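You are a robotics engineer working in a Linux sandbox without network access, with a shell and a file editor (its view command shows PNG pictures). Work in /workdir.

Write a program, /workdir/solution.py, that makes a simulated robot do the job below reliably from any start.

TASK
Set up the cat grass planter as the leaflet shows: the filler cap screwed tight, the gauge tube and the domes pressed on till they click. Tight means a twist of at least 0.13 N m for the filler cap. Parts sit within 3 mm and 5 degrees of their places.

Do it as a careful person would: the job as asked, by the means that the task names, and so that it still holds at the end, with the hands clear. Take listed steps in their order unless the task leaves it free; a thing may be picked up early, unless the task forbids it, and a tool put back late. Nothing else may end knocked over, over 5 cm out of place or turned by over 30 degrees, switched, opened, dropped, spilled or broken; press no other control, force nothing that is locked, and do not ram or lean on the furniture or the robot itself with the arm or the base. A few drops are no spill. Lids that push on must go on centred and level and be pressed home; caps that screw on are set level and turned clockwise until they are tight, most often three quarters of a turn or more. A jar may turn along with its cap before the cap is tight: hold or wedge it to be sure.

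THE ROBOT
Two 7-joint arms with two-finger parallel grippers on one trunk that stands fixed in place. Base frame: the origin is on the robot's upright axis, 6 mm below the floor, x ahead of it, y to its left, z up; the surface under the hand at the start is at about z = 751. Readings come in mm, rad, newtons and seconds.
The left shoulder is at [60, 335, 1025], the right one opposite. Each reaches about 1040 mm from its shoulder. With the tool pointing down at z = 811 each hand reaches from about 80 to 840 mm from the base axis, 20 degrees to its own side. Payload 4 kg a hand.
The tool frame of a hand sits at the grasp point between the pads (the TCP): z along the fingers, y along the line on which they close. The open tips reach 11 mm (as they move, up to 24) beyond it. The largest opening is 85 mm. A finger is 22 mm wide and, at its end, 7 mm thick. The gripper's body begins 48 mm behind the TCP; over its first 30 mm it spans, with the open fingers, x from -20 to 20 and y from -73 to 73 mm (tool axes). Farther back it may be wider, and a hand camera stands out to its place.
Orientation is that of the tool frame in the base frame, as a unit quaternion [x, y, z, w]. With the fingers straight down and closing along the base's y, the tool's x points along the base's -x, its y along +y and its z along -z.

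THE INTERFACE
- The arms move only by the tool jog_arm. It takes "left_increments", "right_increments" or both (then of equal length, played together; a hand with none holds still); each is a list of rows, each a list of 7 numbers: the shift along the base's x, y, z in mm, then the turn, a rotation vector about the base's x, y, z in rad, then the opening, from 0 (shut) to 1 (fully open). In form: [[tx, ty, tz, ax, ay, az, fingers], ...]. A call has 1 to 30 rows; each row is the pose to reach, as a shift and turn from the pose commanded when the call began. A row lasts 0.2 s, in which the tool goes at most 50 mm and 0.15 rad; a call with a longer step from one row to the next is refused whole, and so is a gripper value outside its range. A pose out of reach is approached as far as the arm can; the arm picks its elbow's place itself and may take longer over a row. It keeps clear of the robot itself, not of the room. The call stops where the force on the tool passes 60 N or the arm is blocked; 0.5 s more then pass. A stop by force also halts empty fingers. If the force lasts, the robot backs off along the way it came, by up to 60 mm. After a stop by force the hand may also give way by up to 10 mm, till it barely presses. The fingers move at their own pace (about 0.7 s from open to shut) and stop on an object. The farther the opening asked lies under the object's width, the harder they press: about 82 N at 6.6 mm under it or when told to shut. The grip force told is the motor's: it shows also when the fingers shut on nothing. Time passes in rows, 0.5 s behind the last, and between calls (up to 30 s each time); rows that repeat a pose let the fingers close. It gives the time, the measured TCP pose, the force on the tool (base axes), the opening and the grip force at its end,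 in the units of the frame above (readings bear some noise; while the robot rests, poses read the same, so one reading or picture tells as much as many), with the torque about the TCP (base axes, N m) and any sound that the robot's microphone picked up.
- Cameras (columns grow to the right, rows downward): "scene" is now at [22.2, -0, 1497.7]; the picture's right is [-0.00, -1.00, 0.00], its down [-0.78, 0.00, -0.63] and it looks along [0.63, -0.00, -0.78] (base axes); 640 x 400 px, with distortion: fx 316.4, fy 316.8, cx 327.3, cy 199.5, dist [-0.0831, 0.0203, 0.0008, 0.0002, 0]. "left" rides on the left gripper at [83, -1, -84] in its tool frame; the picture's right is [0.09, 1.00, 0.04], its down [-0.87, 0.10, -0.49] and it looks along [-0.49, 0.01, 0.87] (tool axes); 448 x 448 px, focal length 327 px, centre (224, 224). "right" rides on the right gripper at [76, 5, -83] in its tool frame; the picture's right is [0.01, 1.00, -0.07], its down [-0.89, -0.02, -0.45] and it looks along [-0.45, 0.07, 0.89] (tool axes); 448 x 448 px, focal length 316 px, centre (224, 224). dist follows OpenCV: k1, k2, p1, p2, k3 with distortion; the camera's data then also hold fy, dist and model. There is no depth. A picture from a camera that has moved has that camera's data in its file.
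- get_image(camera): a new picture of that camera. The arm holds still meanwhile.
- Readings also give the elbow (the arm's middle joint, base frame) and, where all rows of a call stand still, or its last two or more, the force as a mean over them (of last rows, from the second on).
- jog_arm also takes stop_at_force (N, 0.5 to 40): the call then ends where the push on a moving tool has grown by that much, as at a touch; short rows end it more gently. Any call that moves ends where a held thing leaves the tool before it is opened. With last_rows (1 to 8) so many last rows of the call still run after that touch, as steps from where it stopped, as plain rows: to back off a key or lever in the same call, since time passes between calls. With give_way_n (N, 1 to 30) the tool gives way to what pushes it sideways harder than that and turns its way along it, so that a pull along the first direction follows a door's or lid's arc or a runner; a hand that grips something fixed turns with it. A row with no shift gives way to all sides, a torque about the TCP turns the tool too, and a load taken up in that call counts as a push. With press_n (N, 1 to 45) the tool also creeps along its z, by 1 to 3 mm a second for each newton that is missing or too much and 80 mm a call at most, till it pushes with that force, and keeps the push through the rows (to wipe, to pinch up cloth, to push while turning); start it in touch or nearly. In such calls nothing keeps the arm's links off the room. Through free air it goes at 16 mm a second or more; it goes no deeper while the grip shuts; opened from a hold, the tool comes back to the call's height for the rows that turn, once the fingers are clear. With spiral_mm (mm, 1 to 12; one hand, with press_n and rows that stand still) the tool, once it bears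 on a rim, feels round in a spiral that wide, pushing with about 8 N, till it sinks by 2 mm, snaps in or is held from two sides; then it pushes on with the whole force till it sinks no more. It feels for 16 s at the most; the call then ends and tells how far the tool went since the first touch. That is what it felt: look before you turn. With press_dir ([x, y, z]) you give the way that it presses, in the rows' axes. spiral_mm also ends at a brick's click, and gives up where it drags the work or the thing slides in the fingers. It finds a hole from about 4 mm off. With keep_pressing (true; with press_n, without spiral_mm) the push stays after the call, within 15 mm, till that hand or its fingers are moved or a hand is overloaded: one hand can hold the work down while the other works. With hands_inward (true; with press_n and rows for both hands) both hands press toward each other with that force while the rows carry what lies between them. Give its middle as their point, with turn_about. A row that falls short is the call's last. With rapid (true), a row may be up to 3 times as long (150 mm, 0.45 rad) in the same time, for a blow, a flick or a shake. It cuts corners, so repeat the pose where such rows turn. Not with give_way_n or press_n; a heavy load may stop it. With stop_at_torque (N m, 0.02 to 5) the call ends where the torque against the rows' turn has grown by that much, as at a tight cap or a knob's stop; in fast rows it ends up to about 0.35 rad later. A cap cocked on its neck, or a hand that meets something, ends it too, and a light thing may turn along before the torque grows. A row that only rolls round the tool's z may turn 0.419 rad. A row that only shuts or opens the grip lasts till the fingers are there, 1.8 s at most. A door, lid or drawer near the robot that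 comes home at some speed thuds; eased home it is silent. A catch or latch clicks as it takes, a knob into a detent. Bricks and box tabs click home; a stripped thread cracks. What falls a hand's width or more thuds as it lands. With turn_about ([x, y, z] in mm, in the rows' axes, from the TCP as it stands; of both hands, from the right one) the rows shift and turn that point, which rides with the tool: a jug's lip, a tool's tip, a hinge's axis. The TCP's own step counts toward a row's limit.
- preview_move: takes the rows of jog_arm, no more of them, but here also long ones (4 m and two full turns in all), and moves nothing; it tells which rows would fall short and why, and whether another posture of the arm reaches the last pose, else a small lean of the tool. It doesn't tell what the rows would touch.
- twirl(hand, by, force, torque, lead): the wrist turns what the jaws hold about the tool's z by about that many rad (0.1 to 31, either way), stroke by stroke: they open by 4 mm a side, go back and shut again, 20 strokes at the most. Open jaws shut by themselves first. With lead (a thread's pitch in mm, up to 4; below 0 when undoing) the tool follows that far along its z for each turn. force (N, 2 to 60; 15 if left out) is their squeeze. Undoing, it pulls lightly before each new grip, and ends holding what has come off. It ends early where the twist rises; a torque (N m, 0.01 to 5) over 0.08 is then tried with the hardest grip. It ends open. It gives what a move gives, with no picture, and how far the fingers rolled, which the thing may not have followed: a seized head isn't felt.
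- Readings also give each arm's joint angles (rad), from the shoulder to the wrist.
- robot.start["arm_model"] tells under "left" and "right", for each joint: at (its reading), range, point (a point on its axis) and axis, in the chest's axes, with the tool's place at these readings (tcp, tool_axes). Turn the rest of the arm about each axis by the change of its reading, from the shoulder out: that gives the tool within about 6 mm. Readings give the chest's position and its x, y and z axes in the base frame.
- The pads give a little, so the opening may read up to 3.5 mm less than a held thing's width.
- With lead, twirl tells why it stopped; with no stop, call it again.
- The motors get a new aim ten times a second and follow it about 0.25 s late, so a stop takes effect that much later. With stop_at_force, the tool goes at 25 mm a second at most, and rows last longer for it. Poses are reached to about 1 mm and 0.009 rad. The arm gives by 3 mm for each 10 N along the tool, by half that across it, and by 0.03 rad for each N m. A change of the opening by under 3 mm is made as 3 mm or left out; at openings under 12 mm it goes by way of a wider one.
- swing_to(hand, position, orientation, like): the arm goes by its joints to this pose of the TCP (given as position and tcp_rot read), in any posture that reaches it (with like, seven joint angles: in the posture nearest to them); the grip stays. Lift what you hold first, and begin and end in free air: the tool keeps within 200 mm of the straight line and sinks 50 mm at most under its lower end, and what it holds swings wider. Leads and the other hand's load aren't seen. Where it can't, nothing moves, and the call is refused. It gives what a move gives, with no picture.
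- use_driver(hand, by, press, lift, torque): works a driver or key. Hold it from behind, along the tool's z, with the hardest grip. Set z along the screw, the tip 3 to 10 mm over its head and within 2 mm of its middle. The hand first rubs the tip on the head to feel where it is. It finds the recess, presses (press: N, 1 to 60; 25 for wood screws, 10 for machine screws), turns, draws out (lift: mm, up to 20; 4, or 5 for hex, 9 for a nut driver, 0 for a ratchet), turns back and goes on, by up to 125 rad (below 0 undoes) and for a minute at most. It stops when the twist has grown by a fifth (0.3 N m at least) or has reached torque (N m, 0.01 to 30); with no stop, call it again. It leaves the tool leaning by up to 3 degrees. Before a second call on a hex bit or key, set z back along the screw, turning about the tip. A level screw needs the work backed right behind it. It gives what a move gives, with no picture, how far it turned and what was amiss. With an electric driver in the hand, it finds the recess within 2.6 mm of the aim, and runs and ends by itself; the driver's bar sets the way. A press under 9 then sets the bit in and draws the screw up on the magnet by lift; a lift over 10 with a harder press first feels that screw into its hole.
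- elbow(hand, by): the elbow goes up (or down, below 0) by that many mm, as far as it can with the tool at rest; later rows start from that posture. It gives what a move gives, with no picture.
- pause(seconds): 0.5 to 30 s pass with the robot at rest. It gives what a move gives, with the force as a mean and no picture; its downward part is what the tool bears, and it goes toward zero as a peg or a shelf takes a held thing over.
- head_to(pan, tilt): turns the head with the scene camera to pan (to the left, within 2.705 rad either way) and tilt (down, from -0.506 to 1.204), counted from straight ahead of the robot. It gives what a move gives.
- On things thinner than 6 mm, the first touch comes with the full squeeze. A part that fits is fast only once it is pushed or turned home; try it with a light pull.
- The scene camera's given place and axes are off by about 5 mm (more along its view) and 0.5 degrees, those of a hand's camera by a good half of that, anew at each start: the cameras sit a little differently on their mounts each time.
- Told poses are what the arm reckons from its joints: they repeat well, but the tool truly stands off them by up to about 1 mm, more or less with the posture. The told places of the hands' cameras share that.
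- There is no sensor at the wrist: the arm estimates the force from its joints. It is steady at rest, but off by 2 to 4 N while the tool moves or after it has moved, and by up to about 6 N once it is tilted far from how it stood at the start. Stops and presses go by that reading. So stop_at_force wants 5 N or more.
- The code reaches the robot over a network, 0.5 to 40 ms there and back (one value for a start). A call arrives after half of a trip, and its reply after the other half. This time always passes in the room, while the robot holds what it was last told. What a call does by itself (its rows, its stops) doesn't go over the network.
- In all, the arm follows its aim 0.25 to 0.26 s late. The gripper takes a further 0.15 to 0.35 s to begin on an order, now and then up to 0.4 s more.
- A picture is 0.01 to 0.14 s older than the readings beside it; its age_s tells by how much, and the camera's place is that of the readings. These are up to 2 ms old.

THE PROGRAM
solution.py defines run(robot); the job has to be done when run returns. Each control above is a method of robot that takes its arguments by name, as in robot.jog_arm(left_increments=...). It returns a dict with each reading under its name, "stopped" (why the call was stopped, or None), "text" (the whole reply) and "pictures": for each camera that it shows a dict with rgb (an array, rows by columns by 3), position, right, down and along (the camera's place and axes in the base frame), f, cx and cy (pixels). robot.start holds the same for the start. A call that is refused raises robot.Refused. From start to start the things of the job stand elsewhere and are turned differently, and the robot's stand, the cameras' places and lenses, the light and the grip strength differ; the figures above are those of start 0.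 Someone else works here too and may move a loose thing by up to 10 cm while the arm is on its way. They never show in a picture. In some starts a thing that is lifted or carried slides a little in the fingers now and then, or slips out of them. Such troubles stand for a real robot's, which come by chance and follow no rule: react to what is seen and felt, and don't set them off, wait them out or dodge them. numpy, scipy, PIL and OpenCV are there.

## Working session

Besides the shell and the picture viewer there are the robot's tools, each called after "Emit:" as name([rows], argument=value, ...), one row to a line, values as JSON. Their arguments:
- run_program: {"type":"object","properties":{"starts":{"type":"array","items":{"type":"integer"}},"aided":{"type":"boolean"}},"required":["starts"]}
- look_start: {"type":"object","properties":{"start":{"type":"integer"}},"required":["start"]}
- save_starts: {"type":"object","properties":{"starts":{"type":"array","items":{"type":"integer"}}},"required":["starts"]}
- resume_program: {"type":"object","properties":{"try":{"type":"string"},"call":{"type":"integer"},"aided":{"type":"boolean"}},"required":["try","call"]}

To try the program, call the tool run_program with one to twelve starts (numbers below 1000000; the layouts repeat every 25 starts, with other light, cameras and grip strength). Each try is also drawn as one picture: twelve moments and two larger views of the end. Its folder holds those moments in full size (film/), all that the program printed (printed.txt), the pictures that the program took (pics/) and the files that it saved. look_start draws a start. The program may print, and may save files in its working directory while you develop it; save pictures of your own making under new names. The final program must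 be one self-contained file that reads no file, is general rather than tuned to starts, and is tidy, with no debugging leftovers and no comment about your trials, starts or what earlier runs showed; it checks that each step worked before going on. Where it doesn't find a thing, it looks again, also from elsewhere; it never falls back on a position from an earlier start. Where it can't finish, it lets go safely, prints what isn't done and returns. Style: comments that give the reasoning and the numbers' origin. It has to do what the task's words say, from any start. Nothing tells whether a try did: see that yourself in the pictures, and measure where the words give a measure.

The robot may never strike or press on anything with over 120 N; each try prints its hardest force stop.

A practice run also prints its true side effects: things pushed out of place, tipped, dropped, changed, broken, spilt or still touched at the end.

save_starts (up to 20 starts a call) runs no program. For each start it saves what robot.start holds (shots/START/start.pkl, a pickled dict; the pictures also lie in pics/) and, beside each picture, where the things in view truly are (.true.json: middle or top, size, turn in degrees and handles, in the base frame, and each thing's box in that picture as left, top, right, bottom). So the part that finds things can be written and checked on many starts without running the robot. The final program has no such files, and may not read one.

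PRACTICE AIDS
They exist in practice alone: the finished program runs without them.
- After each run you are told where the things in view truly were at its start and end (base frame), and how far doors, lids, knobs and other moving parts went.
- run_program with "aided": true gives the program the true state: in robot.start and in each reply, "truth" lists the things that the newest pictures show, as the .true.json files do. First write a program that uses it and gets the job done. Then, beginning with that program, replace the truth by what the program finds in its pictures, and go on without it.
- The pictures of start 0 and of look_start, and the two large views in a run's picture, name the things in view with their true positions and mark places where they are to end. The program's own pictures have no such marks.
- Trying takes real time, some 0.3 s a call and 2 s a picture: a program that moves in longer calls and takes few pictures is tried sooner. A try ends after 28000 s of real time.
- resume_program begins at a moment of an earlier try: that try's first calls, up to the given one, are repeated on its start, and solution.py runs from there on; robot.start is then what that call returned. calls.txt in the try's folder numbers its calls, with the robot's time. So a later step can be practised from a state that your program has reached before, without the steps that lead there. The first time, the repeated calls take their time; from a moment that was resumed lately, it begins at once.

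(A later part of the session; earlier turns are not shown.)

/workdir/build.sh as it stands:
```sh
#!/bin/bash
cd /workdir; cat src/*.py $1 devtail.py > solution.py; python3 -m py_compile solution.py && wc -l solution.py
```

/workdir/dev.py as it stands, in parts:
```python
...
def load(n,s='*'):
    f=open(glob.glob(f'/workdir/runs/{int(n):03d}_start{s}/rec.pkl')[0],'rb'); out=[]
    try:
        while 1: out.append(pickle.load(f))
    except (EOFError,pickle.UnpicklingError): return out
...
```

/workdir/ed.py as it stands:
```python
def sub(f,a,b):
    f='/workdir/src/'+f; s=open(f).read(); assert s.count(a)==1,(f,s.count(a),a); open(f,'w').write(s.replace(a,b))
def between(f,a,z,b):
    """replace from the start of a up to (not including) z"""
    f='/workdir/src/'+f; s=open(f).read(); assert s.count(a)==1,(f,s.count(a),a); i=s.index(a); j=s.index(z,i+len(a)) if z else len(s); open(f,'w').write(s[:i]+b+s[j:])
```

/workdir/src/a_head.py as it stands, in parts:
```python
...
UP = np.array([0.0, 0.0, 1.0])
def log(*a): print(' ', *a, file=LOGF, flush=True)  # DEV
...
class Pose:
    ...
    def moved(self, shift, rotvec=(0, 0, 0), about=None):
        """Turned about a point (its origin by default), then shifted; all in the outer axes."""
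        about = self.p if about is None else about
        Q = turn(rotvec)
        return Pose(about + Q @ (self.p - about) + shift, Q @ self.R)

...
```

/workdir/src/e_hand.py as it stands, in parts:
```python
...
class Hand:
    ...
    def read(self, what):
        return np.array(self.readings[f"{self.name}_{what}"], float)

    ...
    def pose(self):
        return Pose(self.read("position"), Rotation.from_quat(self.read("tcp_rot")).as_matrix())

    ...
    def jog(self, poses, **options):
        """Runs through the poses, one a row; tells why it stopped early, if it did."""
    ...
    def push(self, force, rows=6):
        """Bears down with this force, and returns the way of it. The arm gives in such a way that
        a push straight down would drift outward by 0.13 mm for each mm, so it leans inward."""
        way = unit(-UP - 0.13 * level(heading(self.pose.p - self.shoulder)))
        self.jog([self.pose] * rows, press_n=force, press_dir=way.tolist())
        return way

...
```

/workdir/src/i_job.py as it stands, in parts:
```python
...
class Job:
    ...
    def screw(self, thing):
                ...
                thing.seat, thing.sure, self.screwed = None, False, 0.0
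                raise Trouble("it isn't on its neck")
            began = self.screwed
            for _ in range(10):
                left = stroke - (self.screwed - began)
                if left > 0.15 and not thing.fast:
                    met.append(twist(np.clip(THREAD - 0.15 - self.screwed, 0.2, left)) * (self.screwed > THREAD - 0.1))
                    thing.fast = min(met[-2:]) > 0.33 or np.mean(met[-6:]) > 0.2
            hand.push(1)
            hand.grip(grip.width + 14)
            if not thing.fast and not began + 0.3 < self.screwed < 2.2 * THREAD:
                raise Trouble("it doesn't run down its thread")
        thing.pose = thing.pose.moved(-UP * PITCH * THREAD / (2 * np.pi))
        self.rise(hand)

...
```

Emit:
resume_program(try="027_start279", call=109, aided=true)

```text
start 279: the program ran to its end; ended at 356 s after 96 calls; force stops 0; side effects: kit planter cap is still touched; picture: runs/029_start279/film.png
truly, at the start (base frame, mm): level float middle [610.0, 7.0, 803.0], turned -35.0 degrees; bamboo deck middle [545.0, 130.0, 778.0], turned 90.0 degrees; seed pot middle [661.0, 469.0, 792.0], turned -140.0 degrees; seeded peat pellet middle [734.0, -108.0, 796.0], turned 39.0 degrees; seed pot middle [754.0, 472.0, 792.0], turned -70.0 degrees; seeded peat pellet middle [723.0, -173.0, 796.0], turned 88.0 degrees; seed pot middle [710.0, 539.0, 792.0], turned 161.0 degrees; seeded peat pellet middle [625.0, -256.0, 796.0], turned 119.0 degrees; filler cap middle [584.0, 373.0, 772.0], turned -139.0 degrees; gauge tube middle [627.0, -171.0, 776.0], turned -159.0 degrees; sprouting dome middle [582.0, 425.0, 780.0], turned 110.0 degrees; sprouting dome middle [577.0, 532.0, 780.0], turned -68.0 degrees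; sprouting dome middle [559.0, -226.0, 780.0], turned -59.0 degrees; grass trough middle [700.0, 144.0, 794.0], turned -92.0 degrees; planter work board middle [700.0, 144.0, 765.0], turned -92.0 degrees
truly, at the end (base frame, mm): bamboo deck middle [695.0, 144.0, 833.0], turned -95.0 degrees; seed pot middle [661.0, 469.0, 792.0], turned -140.0 degrees; seeded peat pellet middle [734.0, -108.0, 796.0], turned 39.0 degrees; seed pot middle [754.0, 472.0, 792.0], turned -70.0 degrees; seeded peat pellet middle [723.0, -173.0, 796.0], turned 88.0 degrees; seed pot middle [710.0, 539.0, 792.0], turned 161.0 degrees; seeded peat pellet middle [625.0, -256.0, 796.0], turned 119.0 degrees; filler cap middle [706.0, 261.0, 846.0], turned -81.0 degrees; gauge tube middle [626.0, -170.0, 775.0], turned 111.0 degrees; sprouting dome middle [582.0, 425.0, 780.0], turned 110.0 degrees; sprouting dome middle [577.0, 532.0, 780.0], turned -68.0 degrees; sprouting dome middle [559.0, -226.0, 780.0], turned -59.0 degrees; grass trough middle [695.0, 144.0, 794.0], turned -95.0 degrees; planter work board middle [700.0, 144.0, 765.0], turned -92.0 degrees; planter leaflet middle [997.0, 190.0, 887.0], turned -95.0 degrees
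[1, 3, 6, 10, 15, 20, 25, 30, 40, 50, 60]
[[-0.01  0.01  0.05  0.04  0.03  0.02  0.13  0.03  0.09  0.15  0.05]
 [ 0.04  0.06  0.04  0.17  0.14  0.09  0.1   0.23  0.14  0.21  0.2 ]
 [ 0.   -0.12 -0.15 -0.01 -0.05  0.11  0.03  0.04  0.12  0.09  0.1 ]
 [-0.07 -0.07 -0.06  0.02 -0.05  0.06  0.05 -0.01  0.06  0.09  0.06]]
[[ 0.25  0.13  0.19  0.09  0.17  0.17  0.12  0.    0.13  0.02  0.1 ]
 [ 0.18  0.24  0.2   0.35  0.19  0.26 -0.01  0.1   0.04  0.18  0.08]
 [ 0.22  0.27  0.3   0.2   0.11  0.16  0.19  0.13  0.23  0.12  0.01]
 [ 0.33  0.36  0.21  0.19  0.2   0.17  0.13  0.19  0.16  0.2   0.11]]
[ 0.13  0.14  0.13  0.08  0.07  0.06  0.01  0.02  0.02 -0.   -0.01]
```

```bash
cd /workdir
cat > capang.py <<'E'
import pickle, numpy as np, glob, sys
for n in sys.argv[1:]:
  for d in sorted(glob.glob(f'runs/{int(n):03d}_start*')):
    L=open(d+'/log.txt').read().split('\n')
    a=[int(l.split(']')[0][1:]) for l in L if ' screw ' in l]; T=[int(l.split(']')[0][1:]) for l in L if ' twist ' in l]
    if not a: continue
    f=open(d+'/rec.pkl','rb'); i=-1; out={}; st={}
    while 1:
        try: nm,k,r=pickle.load(f)
        except EOFError: break
        i+=1
        if isinstance(r,str): continue
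        for t in r.get('truth') or []: st[t['name']]=t
        if 'filler cap' in st and 'bamboo deck' in st: out[i]=(st['filler cap']['yaw'],st['bamboo deck']['yaw'])
    rel=lambda j:out[j][0]-out[j][1]
    z=rel(a[0]); w=lambda j:int(-((rel(j)-z+180)%360-180))
    print(d[5:],'gripped',w(T[0]-1),'twists',[w(j) for j in T[-4:]],'after',w(T[-1]+1),w(T[-1]+2),'end',w(i),'deck',[int(out[j][1]-out[a[0]][1]) for j in T[-4:]])
E
python3 capang.py 24 25 26 27
```

```text
024_start226 gripped 0 twists [-89, -7, 0, 0] after 0 0 end 0 deck [0, 0, -1, -1]
024_start227 gripped 1 twists [-120, -8, 0, -1] after -1 -1 end -1 deck [-1, -1, 0, -1]
024_start228 gripped 0 twists [-121, -10, 0, 0] after 0 0 end 0 deck [0, 0, 0, 0]
024_start229 gripped 0 twists [-18, -7, 0, 0] after 0 -1 end -1 deck [-1, -1, -1, -1]
024_start231 gripped 0 twists [-90, -8, 0, 0] after 0 0 end 0 deck [0, 0, 0, 0]
024_start232 gripped 0 twists [-1, -1, -1, -1] after -1 -1 end -1 deck [-1, -1, -1, -1]
024_start233 gripped 0 twists [-119, -7, -2, -1] after -1 -1 end -1 deck [0, 0, 0, 0]
024_start234 gripped 0 twists [-119, -8, 0, -2] after -2 -2 end -2 deck [0, -1, 0, 0]
024_start235 gripped 0 twists [-121, -8, -1, 0] after 0 0 end 0 deck [-1, 0, 0, 0]
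024_start237 gripped 0 twists [-121, -9, 0, 0] after 0 0 end 0 deck [0, 0, 0, 0]
025_start238 gripped 0 twists [-120, -10, 0, 0] after 1 1 end 1 deck [0, 0, 0, 0]
025_start240 gripped 0 twists [-120, -8, 0, 0] after 0 0 end 0 deck [0, 0, 0, 0]
025_start241 gripped 0 twists [-120, -7, 0, 0] after 0 0 end 0 deck [0, 0, -1, -2]
025_start243 gripped 0 twists [-90, -7, 1, 0] after 0 0 end 0 deck [0, 0, 0, 0]
025_start244 gripped 0 twists [-120, -8, 0, -1] after -1 -1 end -1 deck [0, 0, 0, 0]
025_start246 gripped 0 twists [-121, -9, 0, -1] after -1 -1 end 0 deck [0, 0, 0, -1]
025_start247 gripped 0 twists [-119, -8, 0, 0] after 0 0 end 0 deck [0, 0, 0, 0]
025_start249 gripped 0 twists [-120, -8, 0, -1] after -1 0 end 0 deck [0, 0, 0, -1]
025_start250 gripped 0 twists [-120, -8, -1, 0] after 0 0 end 0 deck [0, 0, 0, 0]
025_start254 gripped 0 twists [-121, -9, -1, -1] after -1 -2 end -2 deck [-1, -1, -1, 0]
025_start255 gripped 0 twists [-120, -8, 0, -1] after -1 -1 end -1 deck [0, 0, 0, 0]
025_start261 gripped 1 twists [-88, -5, -1, 0] after 0 -1 end -1 deck [0, -1, 0, 0]
026_start240 gripped 0 twists [-119, -8, -1, -1] after -1 -1 end -1 deck [0, 0, 0, 0]
026_start246 gripped 0 twists [-121, -10, -1, 0] after 0 0 end 0 deck [0, -1, -1, 0]
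026_start247 gripped 0 twists [-120, -8, 0, 0] after 0 0 end 0 deck [0, 0, 0, 0]
026_start262 gripped 0 twists [-10, -6, 0, 0] after 0 0 end 0 deck [0, 0, 0, 0]
026_start263 gripped 0 twists [-120, -7, 0, 0] after 0 0 end 0 deck [0, 0, 0, 0]
026_start264 gripped 0 twists [-121, -9, -1, -1] after -1 -1 end -1 deck [0, 0, 0, 0]
026_start265 gripped 1 twists [-119, -8, 0, 0] after 0 0 end 0 deck [0, 0, 0, 0]
026_start266 gripped 0 twists [-120, -8, -1, 0] after 0 0 end 0 deck [0, 0, 0, 0]
026_start267 gripped 0 twists [-13, -2, -1, -1] after -1 -1 end -1 deck [-1, -1, 0, 0]
026_start268 gripped 1 twists [-89, -5, 0, 1] after 1 1 end 1 deck [0, 0, 0, 0]
027_start246 gripped 1 twists [-119, -8, 0, 1] after 0 0 end 1 deck [0, 0, -1, 0]
027_start269 gripped 0 twists [-120, -8, -1, -1] after -1 -1 end -1 deck [0, 0, 0, 0]
027_start270 gripped 0 twists [-90, -6, -1, -1] after -1 -1 end 0 deck [-1, 0, -1, -1]
027_start271 gripped 0 twists [-121, -9, -1, -1] after -1 -1 end -1 deck [-1, -1, -1, -1]
027_start272 gripped 0 twists [-120, -7, 0, -1] after -1 -1 end -1 deck [0, 0, 0, -1]
027_start273 gripped 0 twists [-121, -9, 0, 0] after 0 0 end 0 deck [0, 0, 0, 0]
027_start274 gripped 0 twists [-121, -9, 0, -1] after -1 -1 end -1 deck [0, 0, 0, 0]
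027_start275 gripped 0 twists [-120, -9, -1, -1] after -1 -1 end -1 deck [0, 0, -1, -2]
027_start276 gripped 0 twists [-87, -5, -1, -1] after -1 -1 end 0 deck [0, 0, -1, -1]
027_start277 gripped 0 twists [-120, -8, 1, 1] after 1 1 end 0 deck [0, 0, 0, 0]
027_start278 gripped -1 twists [-120, -8, 0, -1] after -1 -1 end -1 deck [0, 0, 0, 0]
027_start279 gripped 0 twists [-121, -9, -1, -1] after -1 -1 end -1 deck [-1, -1, -2, -3]
```

```bash
cd /workdir && ls runs/027_start279/film/ && python3 -c "
from PIL import Image
print(Image.open('runs/027_start279/film.png').size)"
```

```text
00_0s.png
01_20s.png
02_61s.png
03_84s.png
04_112s.png
05_163s.png
06_208s.png
07_298s.png
08_372s.png
09_461s.png
10_630s.png
11_684s.png
(1280, 1000)
```

View /workdir/runs/027_start279/film.png

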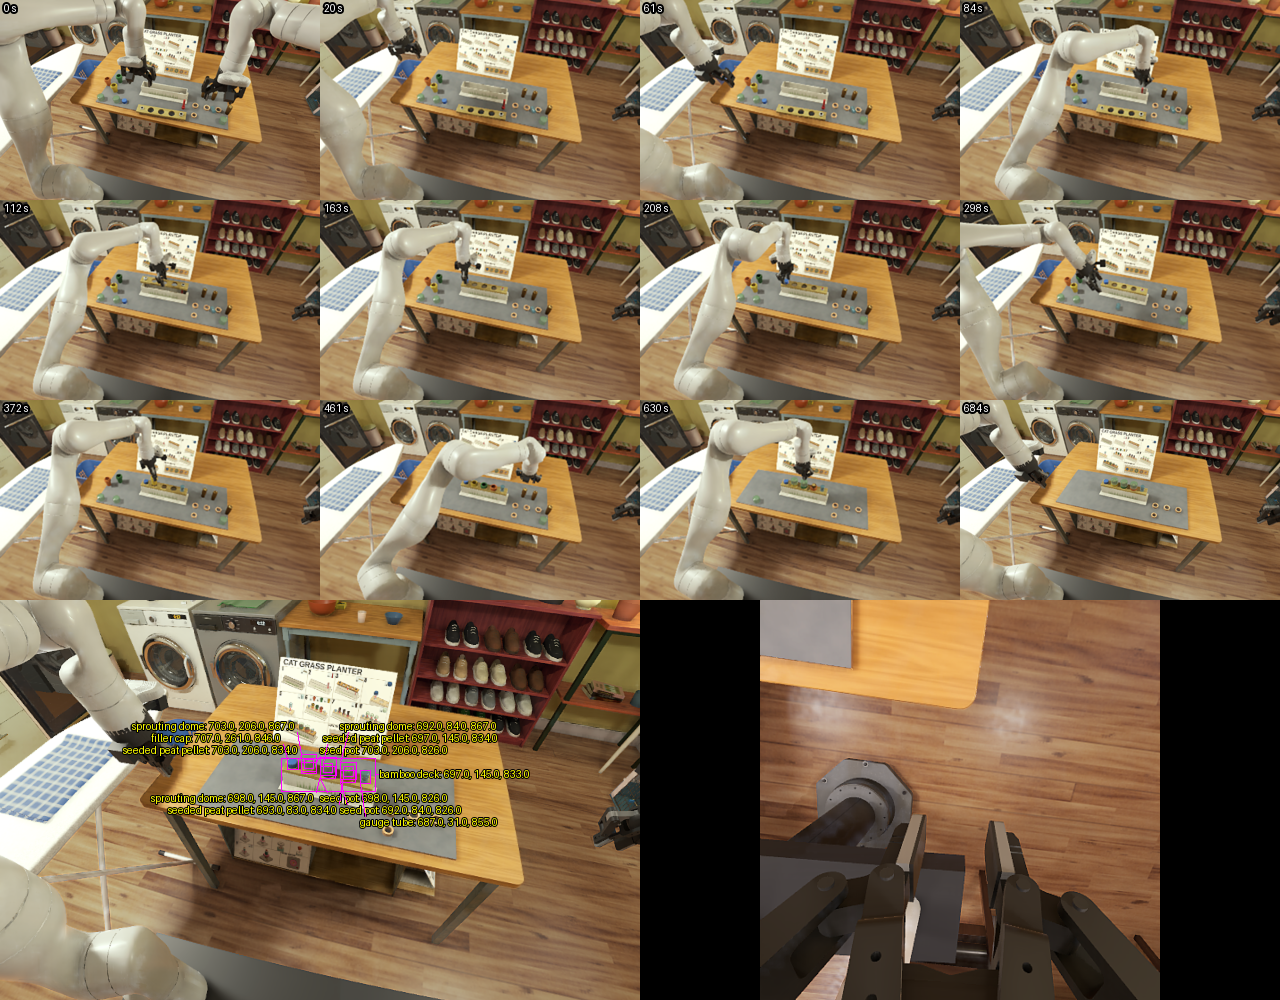

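```bash
cd /workdir && python3 - <<'E'
from ed import *
sub('i_job.py','''            hand.push(1)
''','''            hand.push(1)
            if thing.fast:
                # A stop takes effect late and then draws the hand back, which undoes a degree or so.
                hand.jog([hand.pose.moved(0, -UP * 0.025, thing.pose.p)] * 2)
''')
E
./build.sh
```

```text
1830 solution.py
```

Emit:
run_program(starts=[280,281,282,283,284,285,286,287,288,289,290,291], aided=true)

```text
start 280: the program ran to its end; ended at 752 s after 363 calls; force stops 0; side effects: none; picture: runs/030_start280/film.png
truly, at the start (base frame, mm): level float middle [573.0, -47.0, 796.0], turned -79.0 degrees; bamboo deck middle [607.0, 168.0, 771.0], turned 94.0 degrees; seed pot middle [702.0, 499.0, 785.0], turned -136.0 degrees; seeded peat pellet middle [722.0, -41.0, 789.0], turned 165.0 degrees; seed pot middle [744.0, 444.0, 785.0], turned -63.0 degrees; seeded peat pellet middle [732.0, -180.0, 789.0], turned -50.0 degrees; seed pot middle [585.0, 376.0, 785.0], turned -135.0 degrees; seeded peat pellet middle [710.0, -129.0, 789.0], turned -128.0 degrees; filler cap middle [564.0, 428.0, 765.0], turned 43.0 degrees; gauge tube middle [572.0, -228.0, 769.0], turned 102.0 degrees; sprouting dome middle [618.0, 537.0, 773.0], turned -43.0 degrees; sprouting dome middle [534.0, 515.0, 773.0], turned -108.0 degrees; sprouting dome middle [619.0, -162.0, 773.0], turned 82.0 degrees; grass trough middle [716.0, 166.0, 787.0], turned -87.0 degrees; planter work board middle [716.0, 166.0, 758.0], turned -87.0 degrees
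truly, at the end (base frame, mm): level float middle [723.0, 52.0, 804.0], turned -109.0 degrees; bamboo deck middle [717.0, 166.0, 826.0], turned -87.0 degrees; seed pot middle [713.0, 228.0, 819.0], turned 178.0 degrees; seeded peat pellet middle [713.0, 228.0, 827.0], turned 165.0 degrees; seed pot middle [717.0, 166.0, 819.0], turned -123.0 degrees; seeded peat pellet middle [721.0, 104.0, 827.0], turned 26.0 degrees; seed pot middle [722.0, 105.0, 819.0], turned -120.0 degrees; seeded peat pellet middle [716.0, 166.0, 827.0], turned -40.0 degrees; filler cap middle [711.0, 283.0, 839.0], turned 118.0 degrees; gauge tube middle [723.0, 52.0, 849.0], turned -116.0 degrees; sprouting dome middle [717.0, 166.0, 861.0], turned -73.0 degrees; sprouting dome middle [722.0, 105.0, 861.0], turned -94.0 degrees; sprouting dome middle [713.0, 228.0, 861.0], turned 96.0 degrees
The planter is set up.

start 281: the program ran to its end; ended at 835 s after 401 calls; force stops 0; side effects: none; picture: runs/030_start281/film.png
truly, at the start (base frame, mm): level float middle [670.0, -379.0, 801.0], turned 36.0 degrees; bamboo deck middle [586.0, -132.0, 776.0], turned 93.0 degrees; seed pot middle [593.0, 132.0, 790.0], turned -25.0 degrees; seeded peat pellet middle [519.0, -329.0, 794.0], turned 67.0 degrees; seed pot middle [740.0, 170.0, 790.0], turned -169.0 degrees; seeded peat pellet middle [510.0, -496.0, 794.0], turned -93.0 degrees; seed pot middle [795.0, 236.0, 790.0], turned -138.0 degrees; seeded peat pellet middle [560.0, -397.0, 794.0], turned 122.0 degrees; filler cap middle [623.0, 261.0, 770.0], turned -52.0 degrees; gauge tube middle [509.0, -545.0, 766.0], turned -129.0 degrees; sprouting dome middle [612.0, 187.0, 778.0], turned -92.0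 degrees; sprouting dome middle [757.0, 59.0, 778.0], turned 125.0 degrees; sprouting dome middle [689.0, -454.0, 778.0], turned 160.0 degrees; grass trough middle [710.0, -134.0, 792.0], turned -99.0 degrees; planter work board middle [710.0, -134.0, 763.0], turned -99.0 degrees
truly, at the end (base frame, mm): level float middle [694.0, -246.0, 809.0], turned 51.0 degrees; bamboo deck middle [713.0, -133.0, 831.0], turned -99.0 degrees; seed pot middle [724.0, -72.0, 824.0], turned -40.0 degrees; seeded peat pellet middle [704.0, -193.0, 832.0], turned 21.0 degrees; seed pot middle [714.0, -133.0, 824.0], turned 101.0 degrees; seeded peat pellet middle [724.0, -73.0, 832.0], turned -124.0 degrees; seed pot middle [704.0, -194.0, 824.0], turned 103.0 degrees; seeded peat pellet middle [714.0, -132.0, 832.0], turned 92.0 degrees; filler cap middle [732.0, -18.0, 844.0], turned -141.0 degrees; gauge tube middle [695.0, -246.0, 853.0], turned -78.0 degrees; sprouting dome middle [724.0, -72.0, 865.0], turned -107.0 degrees; sprouting dome middle [704.0, -194.0, 865.0], turned 124.0 degrees; sprouting dome middle [714.0, -133.0, 865.0], turned -140.0 degrees; tea towel middle [576.0, 673.0, 890.0], its own corners [[428.0, 811.0, 888.0], [429.0, 806.0, 890.0], [436.0, 806.0, 891.0], [441.0, 805.0, 893.0]], 27% lying open; ironing board middle [477.0, 686.0, 446.0], turned -9.0 degrees
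gauge tube: row 1 steps farther than a row can; nothing moved
gauge tube: the right arm fell short
The planter is set up.

start 282: the program ran to its end; ended at 685 s after 333 calls; force stops 0; side effects: none; picture: runs/030_start282/film.png
truly, at the start (base frame, mm): level float middle [586.0, -29.0, 785.0], turned 39.0 degrees; bamboo deck middle [618.0, 178.0, 760.0], turned -86.0 degrees; seed pot middle [621.0, 453.0, 774.0], turned -36.0 degrees; seeded peat pellet middle [642.0, -83.0, 778.0], turned 29.0 degrees; seed pot middle [743.0, 551.0, 774.0], turned -58.0 degrees; seeded peat pellet middle [787.0, -135.0, 778.0], turned 56.0 degrees; seed pot middle [564.0, 527.0, 774.0], turned -8.0 degrees; seeded peat pellet middle [648.0, -226.0, 778.0], turned 75.0 degrees; filler cap middle [649.0, 363.0, 754.0], turned -160.0 degrees; gauge tube middle [600.0, -230.0, 758.0], turned 77.0 degrees; sprouting dome middle [732.0, 405.0, 762.0], turned -71.0 degrees; sprouting dome middle [565.0, 442.0, 762.0], turned 89.0 degrees; sprouting dome middle [729.0, -223.0, 762.0], turned -142.0 degrees; grass trough middle [735.0, 162.0, 776.0], turned -89.0 degrees; planter work board middle [735.0, 162.0, 747.0], turned -89.0 degrees
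truly, at the end (base frame, mm): level float middle [738.0, 48.0, 793.0], turned 84.0 degrees; bamboo deck middle [736.0, 161.0, 815.0], turned -89.0 degrees; seed pot middle [735.0, 223.0, 808.0], turned -124.0 degrees; seeded peat pellet middle [735.0, 223.0, 816.0], turned 14.0 degrees; seed pot middle [737.0, 160.0, 808.0], turned -148.0 degrees; seeded peat pellet middle [736.0, 100.0, 816.0], turned 56.0 degrees; seed pot middle [736.0, 99.0, 808.0], turned -6.0 degrees; seeded peat pellet middle [737.0, 161.0, 816.0], turned 164.0 degrees; filler cap middle [733.0, 278.0, 828.0], turned -115.0 degrees; gauge tube middle [738.0, 47.0, 837.0], turned 93.0 degrees; sprouting dome middle [735.0, 223.0, 849.0], turned -88.0 degrees; sprouting dome middle [737.0, 160.0, 849.0], turned -46.0 degrees; sprouting dome middle [736.0, 99.0, 849.0], turned -46.0 degrees
The planter is set up.

start 283: the program ran to its end; ended at 677 s after 320 calls; force stops 0; side effects: none; picture: runs/030_start283/film.png
truly, at the start (base frame, mm): level float middle [542.0, -26.0, 785.0], turned 109.0 degrees; bamboo deck middle [536.0, 174.0, 760.0], turned 103.0 degrees; seed pot middle [620.0, 400.0, 775.0], turned 71.0 degrees; seeded peat pellet middle [662.0, -36.0, 779.0], turned -123.0 degrees; seed pot middle [520.0, 554.0, 775.0], turned -71.0 degrees; seeded peat pellet middle [613.0, -204.0, 779.0], turned -120.0 degrees; seed pot middle [593.0, 463.0, 775.0], turned 61.0 degrees; seeded peat pellet middle [659.0, -191.0, 779.0], turned -127.0 degrees; filler cap middle [471.0, 383.0, 754.0], turned -142.0 degrees; gauge tube middle [732.0, -70.0, 758.0], turned -113.0 degrees; sprouting dome middle [535.0, 408.0, 763.0], turned 34.0 degrees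; sprouting dome middle [441.0, 548.0, 763.0], turned 25.0 degrees; sprouting dome middle [689.0, -111.0, 763.0], turned -54.0 degrees; grass trough middle [657.0, 205.0, 776.0], turned -80.0 degrees; planter work board middle [657.0, 205.0, 747.0], turned -80.0 degrees
truly, at the end (base frame, mm): level float middle [675.0, 93.0, 793.0], turned 123.0 degrees; bamboo deck middle [658.0, 205.0, 815.0], turned -81.0 degrees; seed pot middle [649.0, 267.0, 809.0], turned 57.0 degrees; seeded peat pellet middle [649.0, 267.0, 817.0], turned -63.0 degrees; seed pot middle [659.0, 204.0, 809.0], turned -146.0 degrees; seeded peat pellet middle [668.0, 143.0, 817.0], turned -121.0 degrees; seed pot middle [669.0, 143.0, 809.0], turned -41.0 degrees; seeded peat pellet middle [658.0, 204.0, 817.0], turned -170.0 degrees; filler cap middle [639.0, 320.0, 829.0], turned 156.0 degrees; gauge tube middle [676.0, 92.0, 838.0], turned -92.0 degrees; sprouting dome middle [649.0, 267.0, 850.0], turned 19.0 degrees; sprouting dome middle [669.0, 143.0, 850.0], turned 39.0 degrees; sprouting dome middle [659.0, 204.0, 850.0], turned 34.0 degrees
The planter is set up.

start 284: the program ran to its end; ended at 722 s after 346 calls; force stops 0; side effects: none; picture: runs/030_start284/film.png
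truly, at the start (base frame, mm): level float middle [763.0, -117.0, 791.0], turned -128.0 degrees; bamboo deck middle [587.0, 99.0, 766.0], turned 101.0 degrees; seed pot middle [686.0, 399.0, 781.0], turned 142.0 degrees; seeded peat pellet middle [635.0, -69.0, 785.0], turned -42.0 degrees; seed pot middle [608.0, 529.0, 781.0], turned 158.0 degrees; seeded peat pellet middle [647.0, -233.0, 785.0], turned -53.0 degrees; seed pot middle [671.0, 343.0, 781.0], turned -103.0 degrees; seeded peat pellet middle [742.0, -219.0, 785.0], turned -77.0 degrees; filler cap middle [517.0, 492.0, 760.0], turned -31.0 degrees; gauge tube middle [574.0, -185.0, 764.0], turned -78.0 degrees; sprouting dome middle [604.0, 368.0, 769.0], turned -114.0 degrees; sprouting dome middle [689.0, 485.0, 769.0], turned 126.0 degrees; sprouting dome middle [570.0, -270.0, 769.0], turned 139.0 degrees; grass trough middle [697.0, 127.0, 782.0], turned -85.0 degrees; planter work board middle [697.0, 127.0, 753.0], turned -85.0 degrees
truly, at the end (base frame, mm): level float middle [706.0, 14.0, 799.0], turned -114.0 degrees; bamboo deck middle [699.0, 128.0, 821.0], turned -86.0 degrees; seed pot middle [694.0, 191.0, 815.0], turned 53.0 degrees; seeded peat pellet middle [694.0, 191.0, 823.0], turned -14.0 degrees; seed pot middle [698.0, 129.0, 815.0], turned 74.0 degrees; seeded peat pellet middle [703.0, 66.0, 823.0], turned 45.0 degrees; seed pot middle [703.0, 66.0, 815.0], turned -147.0 degrees; seeded peat pellet middle [698.0, 129.0, 823.0], turned -122.0 degrees; filler cap middle [690.0, 245.0, 835.0], turned 8.0 degrees; gauge tube middle [707.0, 14.0, 844.0], turned 148.0 degrees; sprouting dome middle [698.0, 129.0, 856.0], turned -99.0 degrees; sprouting dome middle [694.0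, 191.0, 856.0], turned 96.0 degrees; sprouting dome middle [703.0, 66.0, 856.0], turned -101.0 degrees
filler cap: it slipped out of the fingers
gauge tube: it slipped out of the fingers
The planter is set up.

start 285: the program ran to its end; ended at 656 s after 308 calls; force stops 0; side effects: none; picture: runs/030_start285/film.png
truly, at the start (base frame, mm): level float middle [694.0, -149.0, 784.0], turned 123.0 degrees; bamboo deck middle [579.0, 112.0, 759.0], turned 88.0 degrees; seed pot middle [630.0, 325.0, 773.0], turned 58.0 degrees; seeded peat pellet middle [619.0, -139.0, 777.0], turned 156.0 degrees; seed pot middle [731.0, 359.0, 773.0], turned -100.0 degrees; seeded peat pellet middle [562.0, -336.0, 769.0], turned 169.0 degrees; seed pot middle [572.0, 363.0, 773.0], turned 45.0 degrees; seeded peat pellet middle [679.0, -224.0, 777.0], turned -75.0 degrees; filler cap middle [544.0, 309.0, 753.0], turned 100.0 degrees; gauge tube middle [657.0, -303.0, 757.0], turned 61.0 degrees; sprouting dome middle [704.0, 435.0, 761.0], turned -29.0 degrees; sprouting dome middle [538.0, 451.0, 761.0], turned 24.0 degrees; sprouting dome middle [549.0, -268.0, 761.0], turned -133.0 degrees; grass trough middle [698.0, 94.0, 775.0], turned -89.0 degrees; planter work board middle [698.0, 94.0, 746.0], turned -89.0 degrees
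truly, at the end (base frame, mm): level float middle [700.0, -21.0, 792.0], turned 137.0 degrees; bamboo deck middle [699.0, 93.0, 814.0], turned -89.0 degrees; seed pot middle [699.0, 155.0, 807.0], turned 58.0 degrees; seeded peat pellet middle [698.0, 155.0, 815.0], turned 156.0 degrees; seed pot middle [700.0, 94.0, 807.0], turned -145.0 degrees; seeded peat pellet middle [699.0, 31.0, 815.0], turned -71.0 degrees; seed pot middle [700.0, 31.0, 807.0], turned -75.0 degrees; seeded peat pellet middle [699.0, 94.0, 815.0], turned -75.0 degrees; filler cap middle [698.0, 210.0, 827.0], turned -5.0 degrees; gauge tube middle [701.0, -21.0, 836.0], turned -179.0 degrees; sprouting dome middle [699.0, 155.0, 848.0], turned -60.0 degrees; sprouting dome middle [700.0, 31.0, 848.0], turned 54.0 degrees; sprouting dome middle [700.0, 94.0, 848.0], turned -178.0 degrees
The planter is set up.

start 286: the program ran to its end; ended at 757 s after 359 calls; force stops 0; side effects: none; picture: runs/030_start286/film.png
truly, at the start (base frame, mm): level float middle [699.0, -172.0, 796.0], turned 125.0 degrees; bamboo deck middle [623.0, 44.0, 771.0], turned 88.0 degrees; seed pot middle [700.0, 239.0, 785.0], turned 175.0 degrees; seeded peat pellet middle [734.0, -188.0, 789.0], turned -142.0 degrees; seed pot middle [817.0, 250.0, 785.0], turned 33.0 degrees; seeded peat pellet middle [695.0, -295.0, 789.0], turned 95.0 degrees; seed pot middle [692.0, 320.0, 785.0], turned 3.0 degrees; seeded peat pellet middle [630.0, -377.0, 789.0], turned -46.0 degrees; filler cap middle [744.0, 384.0, 765.0], turned -102.0 degrees; gauge tube middle [549.0, -374.0, 769.0], turned 152.0 degrees; sprouting dome middle [626.0, 295.0, 773.0], turned -145.0 degrees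; sprouting dome middle [677.0, 413.0, 773.0], turned -100.0 degrees; sprouting dome middle [583.0, -223.0, 773.0], turned -146.0 degrees; grass trough middle [744.0, 11.0, 787.0], turned -97.0 degrees; planter work board middle [744.0, 11.0, 758.0], turned -97.0 degrees
truly, at the end (base frame, mm): level float middle [729.0, -103.0, 804.0], turned 139.0 degrees; bamboo deck middle [746.0, 11.0, 826.0], turned -98.0 degrees; seed pot middle [755.0, 72.0, 819.0], turned 175.0 degrees; seeded peat pellet middle [754.0, 72.0, 827.0], turned -157.0 degrees; seed pot middle [746.0, 11.0, 819.0], turned -56.0 degrees; seeded peat pellet middle [746.0, 10.0, 827.0], turned 140.0 degrees; seed pot middle [738.0, -51.0, 819.0], turned 3.0 degrees; seeded peat pellet middle [737.0, -51.0, 827.0], turned 58.0 degrees; filler cap middle [762.0, 126.0, 839.0], turned -163.0 degrees; gauge tube middle [730.0, -102.0, 848.0], turned 163.0 degrees; sprouting dome middle [738.0, -51.0, 860.0], turned 95.0 degrees; sprouting dome middle [755.0, 72.0, 860.0], turned -70.0 degrees; sprouting dome middle [746.0, 11.0, 860.0], turned 154.0 degrees
The planter is set up.

start 287: the program ran to its end; ended at 614 s after 312 calls; force stops 0; side effects: none; picture: runs/030_start287/film.png
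truly, at the start (base frame, mm): level float middle [587.0, -55.0, 791.0], turned -144.0 degrees; bamboo deck middle [559.0, 234.0, 766.0], turned -67.0 degrees; seed pot middle [514.0, 599.0, 780.0], turned -122.0 degrees; seeded peat pellet middle [708.0, 66.0, 784.0], turned 31.0 degrees; seed pot middle [627.0, 673.0, 780.0], turned -44.0 degrees; seeded peat pellet middle [767.0, -60.0, 784.0], turned 103.0 degrees; seed pot middle [545.0, 478.0, 780.0], turned -67.0 degrees; seeded peat pellet middle [739.0, -90.0, 784.0], turned 132.0 degrees; filler cap middle [563.0, 576.0, 760.0], turned 25.0 degrees; gauge tube middle [618.0, -31.0, 769.0], turned -42.0 degrees; sprouting dome middle [657.0, 550.0, 768.0], turned -143.0 degrees; sprouting dome middle [433.0, 649.0, 768.0], turned 147.0 degrees; sprouting dome middle [625.0, -90.0, 768.0], turned -124.0 degrees; grass trough middle [672.0, 290.0, 782.0], turned -76.0 degrees; planter work board middle [672.0, 290.0, 753.0], turned -76.0 degrees
truly, at the end (base frame, mm): level float middle [700.0, 179.0, 799.0], turned -164.0 degrees; bamboo deck middle [674.0, 290.0, 821.0], turned -76.0 degrees; seed pot middle [660.0, 350.0, 814.0], turned 179.0 degrees; seeded peat pellet middle [660.0, 350.0, 822.0], turned 75.0 degrees; seed pot middle [675.0, 290.0, 814.0], turned -104.0 degrees; seeded peat pellet middle [689.0, 231.0, 822.0], turned 87.0 degrees; seed pot middle [690.0, 230.0, 814.0], turned -113.0 degrees; seeded peat pellet middle [676.0, 290.0, 822.0], turned 162.0 degrees; filler cap middle [646.0, 403.0, 834.0], turned 56.0 degrees; gauge tube middle [701.0, 179.0, 843.0], turned -11.0 degrees; sprouting dome middle [660.0, 350.0, 855.0], turned -160.0 degrees; sprouting dome middle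 [690.0, 230.0, 855.0], turned 72.0 degrees; sprouting dome middle [675.0, 290.0, 855.0], turned -125.0 degrees; grass trough middle [674.0, 290.0, 782.0], turned -76.0 degrees
float: it slipped out of the fingers
The planter is set up.

start 288: the program ran to its end; ended at 641 s after 310 calls; force stops 0; side effects: none; picture: runs/030_start288/film.png
truly, at the start (base frame, mm): level float middle [617.0, -81.0, 798.0], turned 104.0 degrees; bamboo deck middle [571.0, 97.0, 773.0], turned 91.0 degrees; seed pot middle [530.0, 296.0, 787.0], turned -79.0 degrees; seeded peat pellet middle [774.0, -83.0, 791.0], turned 2.0 degrees; seed pot middle [601.0, 462.0, 787.0], turned 142.0 degrees; seeded peat pellet middle [784.0, -162.0, 791.0], turned 11.0 degrees; seed pot middle [703.0, 331.0, 787.0], turned -20.0 degrees; seeded peat pellet middle [638.0, -182.0, 791.0], turned -48.0 degrees; filler cap middle [709.0, 444.0, 767.0], turned -144.0 degrees; gauge tube middle [600.0, -297.0, 771.0], turned -27.0 degrees; sprouting dome middle [547.0, 421.0, 775.0], turned -163.0 degrees; sprouting dome middle [536.0, 494.0, 775.0], turned -70.0 degrees; sprouting dome middle [780.0, -255.0, 775.0], turned 39.0 degrees; grass trough middle [702.0, 115.0, 789.0], turned -83.0 degrees; planter work board middle [702.0, 115.0, 760.0], turned -83.0 degrees
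truly, at the end (base frame, mm): level float middle [717.0, 3.0, 806.0], turned 89.0 degrees; bamboo deck middle [703.0, 116.0, 828.0], turned -83.0 degrees; seed pot middle [696.0, 178.0, 821.0], turned -52.0 degrees; seeded peat pellet middle [696.0, 178.0, 829.0], turned 60.0 degrees; seed pot middle [704.0, 117.0, 821.0], turned 126.0 degrees; seeded peat pellet middle [705.0, 117.0, 829.0], turned 56.0 degrees; seed pot middle [710.0, 55.0, 821.0], turned -20.0 degrees; seeded peat pellet middle [710.0, 56.0, 829.0], turned -94.0 degrees; filler cap middle [689.0, 232.0, 841.0], turned -174.0 degrees; gauge tube middle [718.0, 3.0, 851.0], turned -107.0 degrees; sprouting dome middle [704.0, 117.0, 863.0], turned 62.0 degrees; sprouting dome middle [696.0, 178.0, 863.0], turned -27.0 degrees; sprouting dome middle [710.0, 55.0, 863.0], turned 99.0 degrees
gauge tube: it slipped out of the fingers
The planter is set up.

start 289: the program ran to its end; ended at 739 s after 356 calls; force stops 0; side effects: none; picture: runs/030_start289/film.png
truly, at the start (base frame, mm): level float middle [700.0, -147.0, 786.0], turned 50.0 degrees; bamboo deck middle [577.0, 140.0, 761.0], turned -99.0 degrees; seed pot middle [742.0, 455.0, 775.0], turned -119.0 degrees; seeded peat pellet middle [725.0, -81.0, 779.0], turned -2.0 degrees; seed pot middle [790.0, 366.0, 775.0], turned -155.0 degrees; seeded peat pellet middle [626.0, -156.0, 779.0], turned -3.0 degrees; seed pot middle [712.0, 342.0, 775.0], turned 150.0 degrees; seeded peat pellet middle [737.0, -286.0, 779.0], turned -48.0 degrees; filler cap middle [605.0, 476.0, 755.0], turned 86.0 degrees; gauge tube middle [574.0, -152.0, 759.0], turned -71.0 degrees; sprouting dome middle [556.0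, 390.0, 760.0], turned -111.0 degrees; sprouting dome middle [756.0, 519.0, 763.0], turned -74.0 degrees; sprouting dome middle [584.0, -231.0, 763.0], turned -85.0 degrees; tea towel middle [492.0, 892.0, 875.0], its own corners [[327.0, 1009.0, 873.0], [329.0, 1005.0, 875.0], [335.0, 1006.0, 876.0], [340.0, 1005.0, 878.0]], 27% lying open; ironing board middle [392.0, 892.0, 432.0], turned -1.0 degrees
truly, at the end (base frame, mm): level float middle [734.0, -4.0, 794.0], turned 95.0 degrees; bamboo deck middle [738.0, 110.0, 816.0], turned -91.0 degrees; seed pot middle [740.0, 171.0, 809.0], turned -178.0 degrees; seeded peat pellet middle [737.0, 109.0, 817.0], turned -17.0 degrees; seed pot middle [738.0, 110.0, 809.0], turned 160.0 degrees; seeded peat pellet middle [739.0, 171.0, 817.0], turned 26.0 degrees; seed pot middle [737.0, 47.0, 809.0], turned 59.0 degrees; seeded peat pellet middle [737.0, 47.0, 817.0], turned 56.0 degrees; filler cap middle [741.0, 227.0, 829.0], turned 6.0 degrees; gauge tube middle [735.0, -4.0, 838.0], turned -152.0 degrees; sprouting dome middle [737.0, 47.0, 850.0], turned 70.0 degrees; sprouting dome middle [738.0, 110.0, 850.0], turned -179.0 degrees; sprouting dome middle [740.0, 171.0, 850.0], turned -54.0 degrees
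The planter is set up.

start 290: the program ran to its end; ended at 665 s after 313 calls; force stops 0; side effects: none; picture: runs/030_start290/film.png
truly, at the start (base frame, mm): level float middle [624.0, -86.0, 798.0], turned 12.0 degrees; bamboo deck middle [550.0, 135.0, 773.0], turned 100.0 degrees; seed pot middle [620.0, 534.0, 788.0], turned -14.0 degrees; seeded peat pellet middle [740.0, -20.0, 792.0], turned 107.0 degrees; seed pot middle [579.0, 436.0, 788.0], turned 105.0 degrees; seeded peat pellet middle [701.0, -155.0, 792.0], turned 131.0 degrees; seed pot middle [592.0, 340.0, 788.0], turned 21.0 degrees; seeded peat pellet middle [746.0, -261.0, 784.0], turned -75.0 degrees; filler cap middle [473.0, 398.0, 767.0], turned -158.0 degrees; gauge tube middle [629.0, -155.0, 771.0], turned -43.0 degrees; sprouting dome middle [559.0, 507.0, 776.0], turned 142.0 degrees; sprouting dome middle [471.0, 498.0, 776.0], turned -54.0 degrees; sprouting dome middle [599.0, -231.0, 776.0], turned 72.0 degrees; grass trough middle [678.0, 162.0, 789.0], turned -80.0 degrees; planter work board middle [678.0, 162.0, 760.0], turned -80.0 degrees
truly, at the end (base frame, mm): level float middle [698.0, 49.0, 806.0], turned 13.0 degrees; bamboo deck middle [679.0, 162.0, 828.0], turned -80.0 degrees; seed pot middle [668.0, 224.0, 822.0], turned -76.0 degrees; seeded peat pellet middle [667.0, 224.0, 830.0], turned 106.0 degrees; seed pot middle [678.0, 162.0, 822.0], turned 0.0 degrees; seeded peat pellet middle [678.0, 161.0, 830.0], turned 131.0 degrees; seed pot middle [689.0, 101.0, 822.0], turned 21.0 degrees; seeded peat pellet middle [689.0, 101.0, 830.0], turned 45.0 degrees; filler cap middle [658.0, 277.0, 842.0], turned -54.0 degrees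; gauge tube middle [699.0, 50.0, 851.0], turned -93.0 degrees; sprouting dome middle [668.0, 224.0, 863.0], turned 112.0 degrees; sprouting dome middle [678.0, 162.0, 863.0], turned 156.0 degrees; sprouting dome middle [689.0, 101.0, 863.0], turned 26.0 degrees
The planter is set up.

start 291: the program crashed; ended at 458 s after 217 calls; force stops 0; side effects: kit planter peat is still touched; picture: runs/030_start291/film.png
truly, at the start (base frame, mm): level float middle [551.0, -112.0, 797.0], turned 30.0 degrees; bamboo deck middle [573.0, 164.0, 772.0], turned -82.0 degrees; seed pot middle [677.0, 393.0, 787.0], turned -144.0 degrees; seeded peat pellet middle [722.0, -68.0, 791.0], turned 57.0 degrees; seed pot middle [720.0, 510.0, 787.0], turned 116.0 degrees; seeded peat pellet middle [689.0, -149.0, 791.0], turned 159.0 degrees; seed pot middle [764.0, 356.0, 787.0], turned 143.0 degrees; seeded peat pellet middle [722.0, -233.0, 791.0], turned -130.0 degrees; filler cap middle [652.0, 530.0, 766.0], turned 145.0 degrees; gauge tube middle [588.0, -164.0, 776.0], turned -102.0 degrees; sprouting dome middle [591.0, 451.0, 775.0], turned 119.0 degrees; sprouting dome middle [784.0, 415.0, 775.0], turned -58.0 degrees; sprouting dome middle [684.0, -269.0, 775.0], turned -164.0 degrees
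truly, at the end (base frame, mm): level float middle [716.0, 10.0, 805.0], turned 15.0 degrees; bamboo deck middle [724.0, 124.0, 827.0], turned -94.0 degrees; seed pot middle [759.0, 455.0, 777.0], turned -131.0 degrees; seeded peat pellet middle [722.0, -68.0, 791.0], turned 57.0 degrees; seed pot middle [725.0, 124.0, 821.0], turned 71.0 degrees; seeded peat pellet middle [693.0, 165.0, 922.0], turned -156.0 degrees; seed pot middle [721.0, 62.0, 821.0], turned 38.0 degrees; seeded peat pellet middle [722.0, -233.0, 791.0], turned -130.0 degrees; filler cap middle [732.0, 240.0, 841.0], turned 114.0 degrees; gauge tube middle [717.0, 10.0, 850.0], turned -73.0 degrees; sprouting dome middle [592.0, 450.0, 775.0], turned 119.0 degrees; sprouting dome middle [784.0, 415.0, 775.0], turned -58.0 degrees; sprouting dome middle [684.0, -269.0, 775.0], turned -164.0 degrees; grass trough middle [724.0, 124.0, 788.0], turned -94.0 degrees; planter work board middle [723.0, 123.0, 759.0], turned -94.0 degrees; planter leaflet middle [1029.0, 124.0, 882.0], turned -91.0 degrees
Traceback (most recent call last):
  File "solution.py", line 1830, in run
    _run(rec)
    ~~~~^^^^^
  File "solution.py", line 1802, in run
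    if job.attempt(seat.name, job.install, seat):
       ~~~~~~~~~~~^^^^^^^^^^^^^^^^^^^^^^^^^^^^^^
  File "solution.py", line 1783, in attempt
    step(*arguments)
    ~~~~^^^^^^^^^^^^
  File "solution.py", line 1755, in install
    self.bring(seat)
    ~~~~~~~~~~^^^^^^
  File "solution.py", line 1645, in bring
    elif plan and self.insert(plan.hand, seat, plan.place) and seat.shape in (FLOAT, DECK, POT, PELLET):
                  ~~~~~~~~~~~^^^^^^^^^^^^^^^^^^^^^^^^^^^^^
  File "solution.py", line 1594, in insert
    bench.centre(view, bench.seated(POT, seat.x))
    ~~~~~~~~~~~~^^^^^^^^^^^^^^^^^^^^^^^^^^^^^^^^^
  File "solution.py", line 932, in centre
    if thing.shape is DECK:
       ^^^^^^^^^^^
AttributeError: 'NoneType' object has no attribute 'shape'
```

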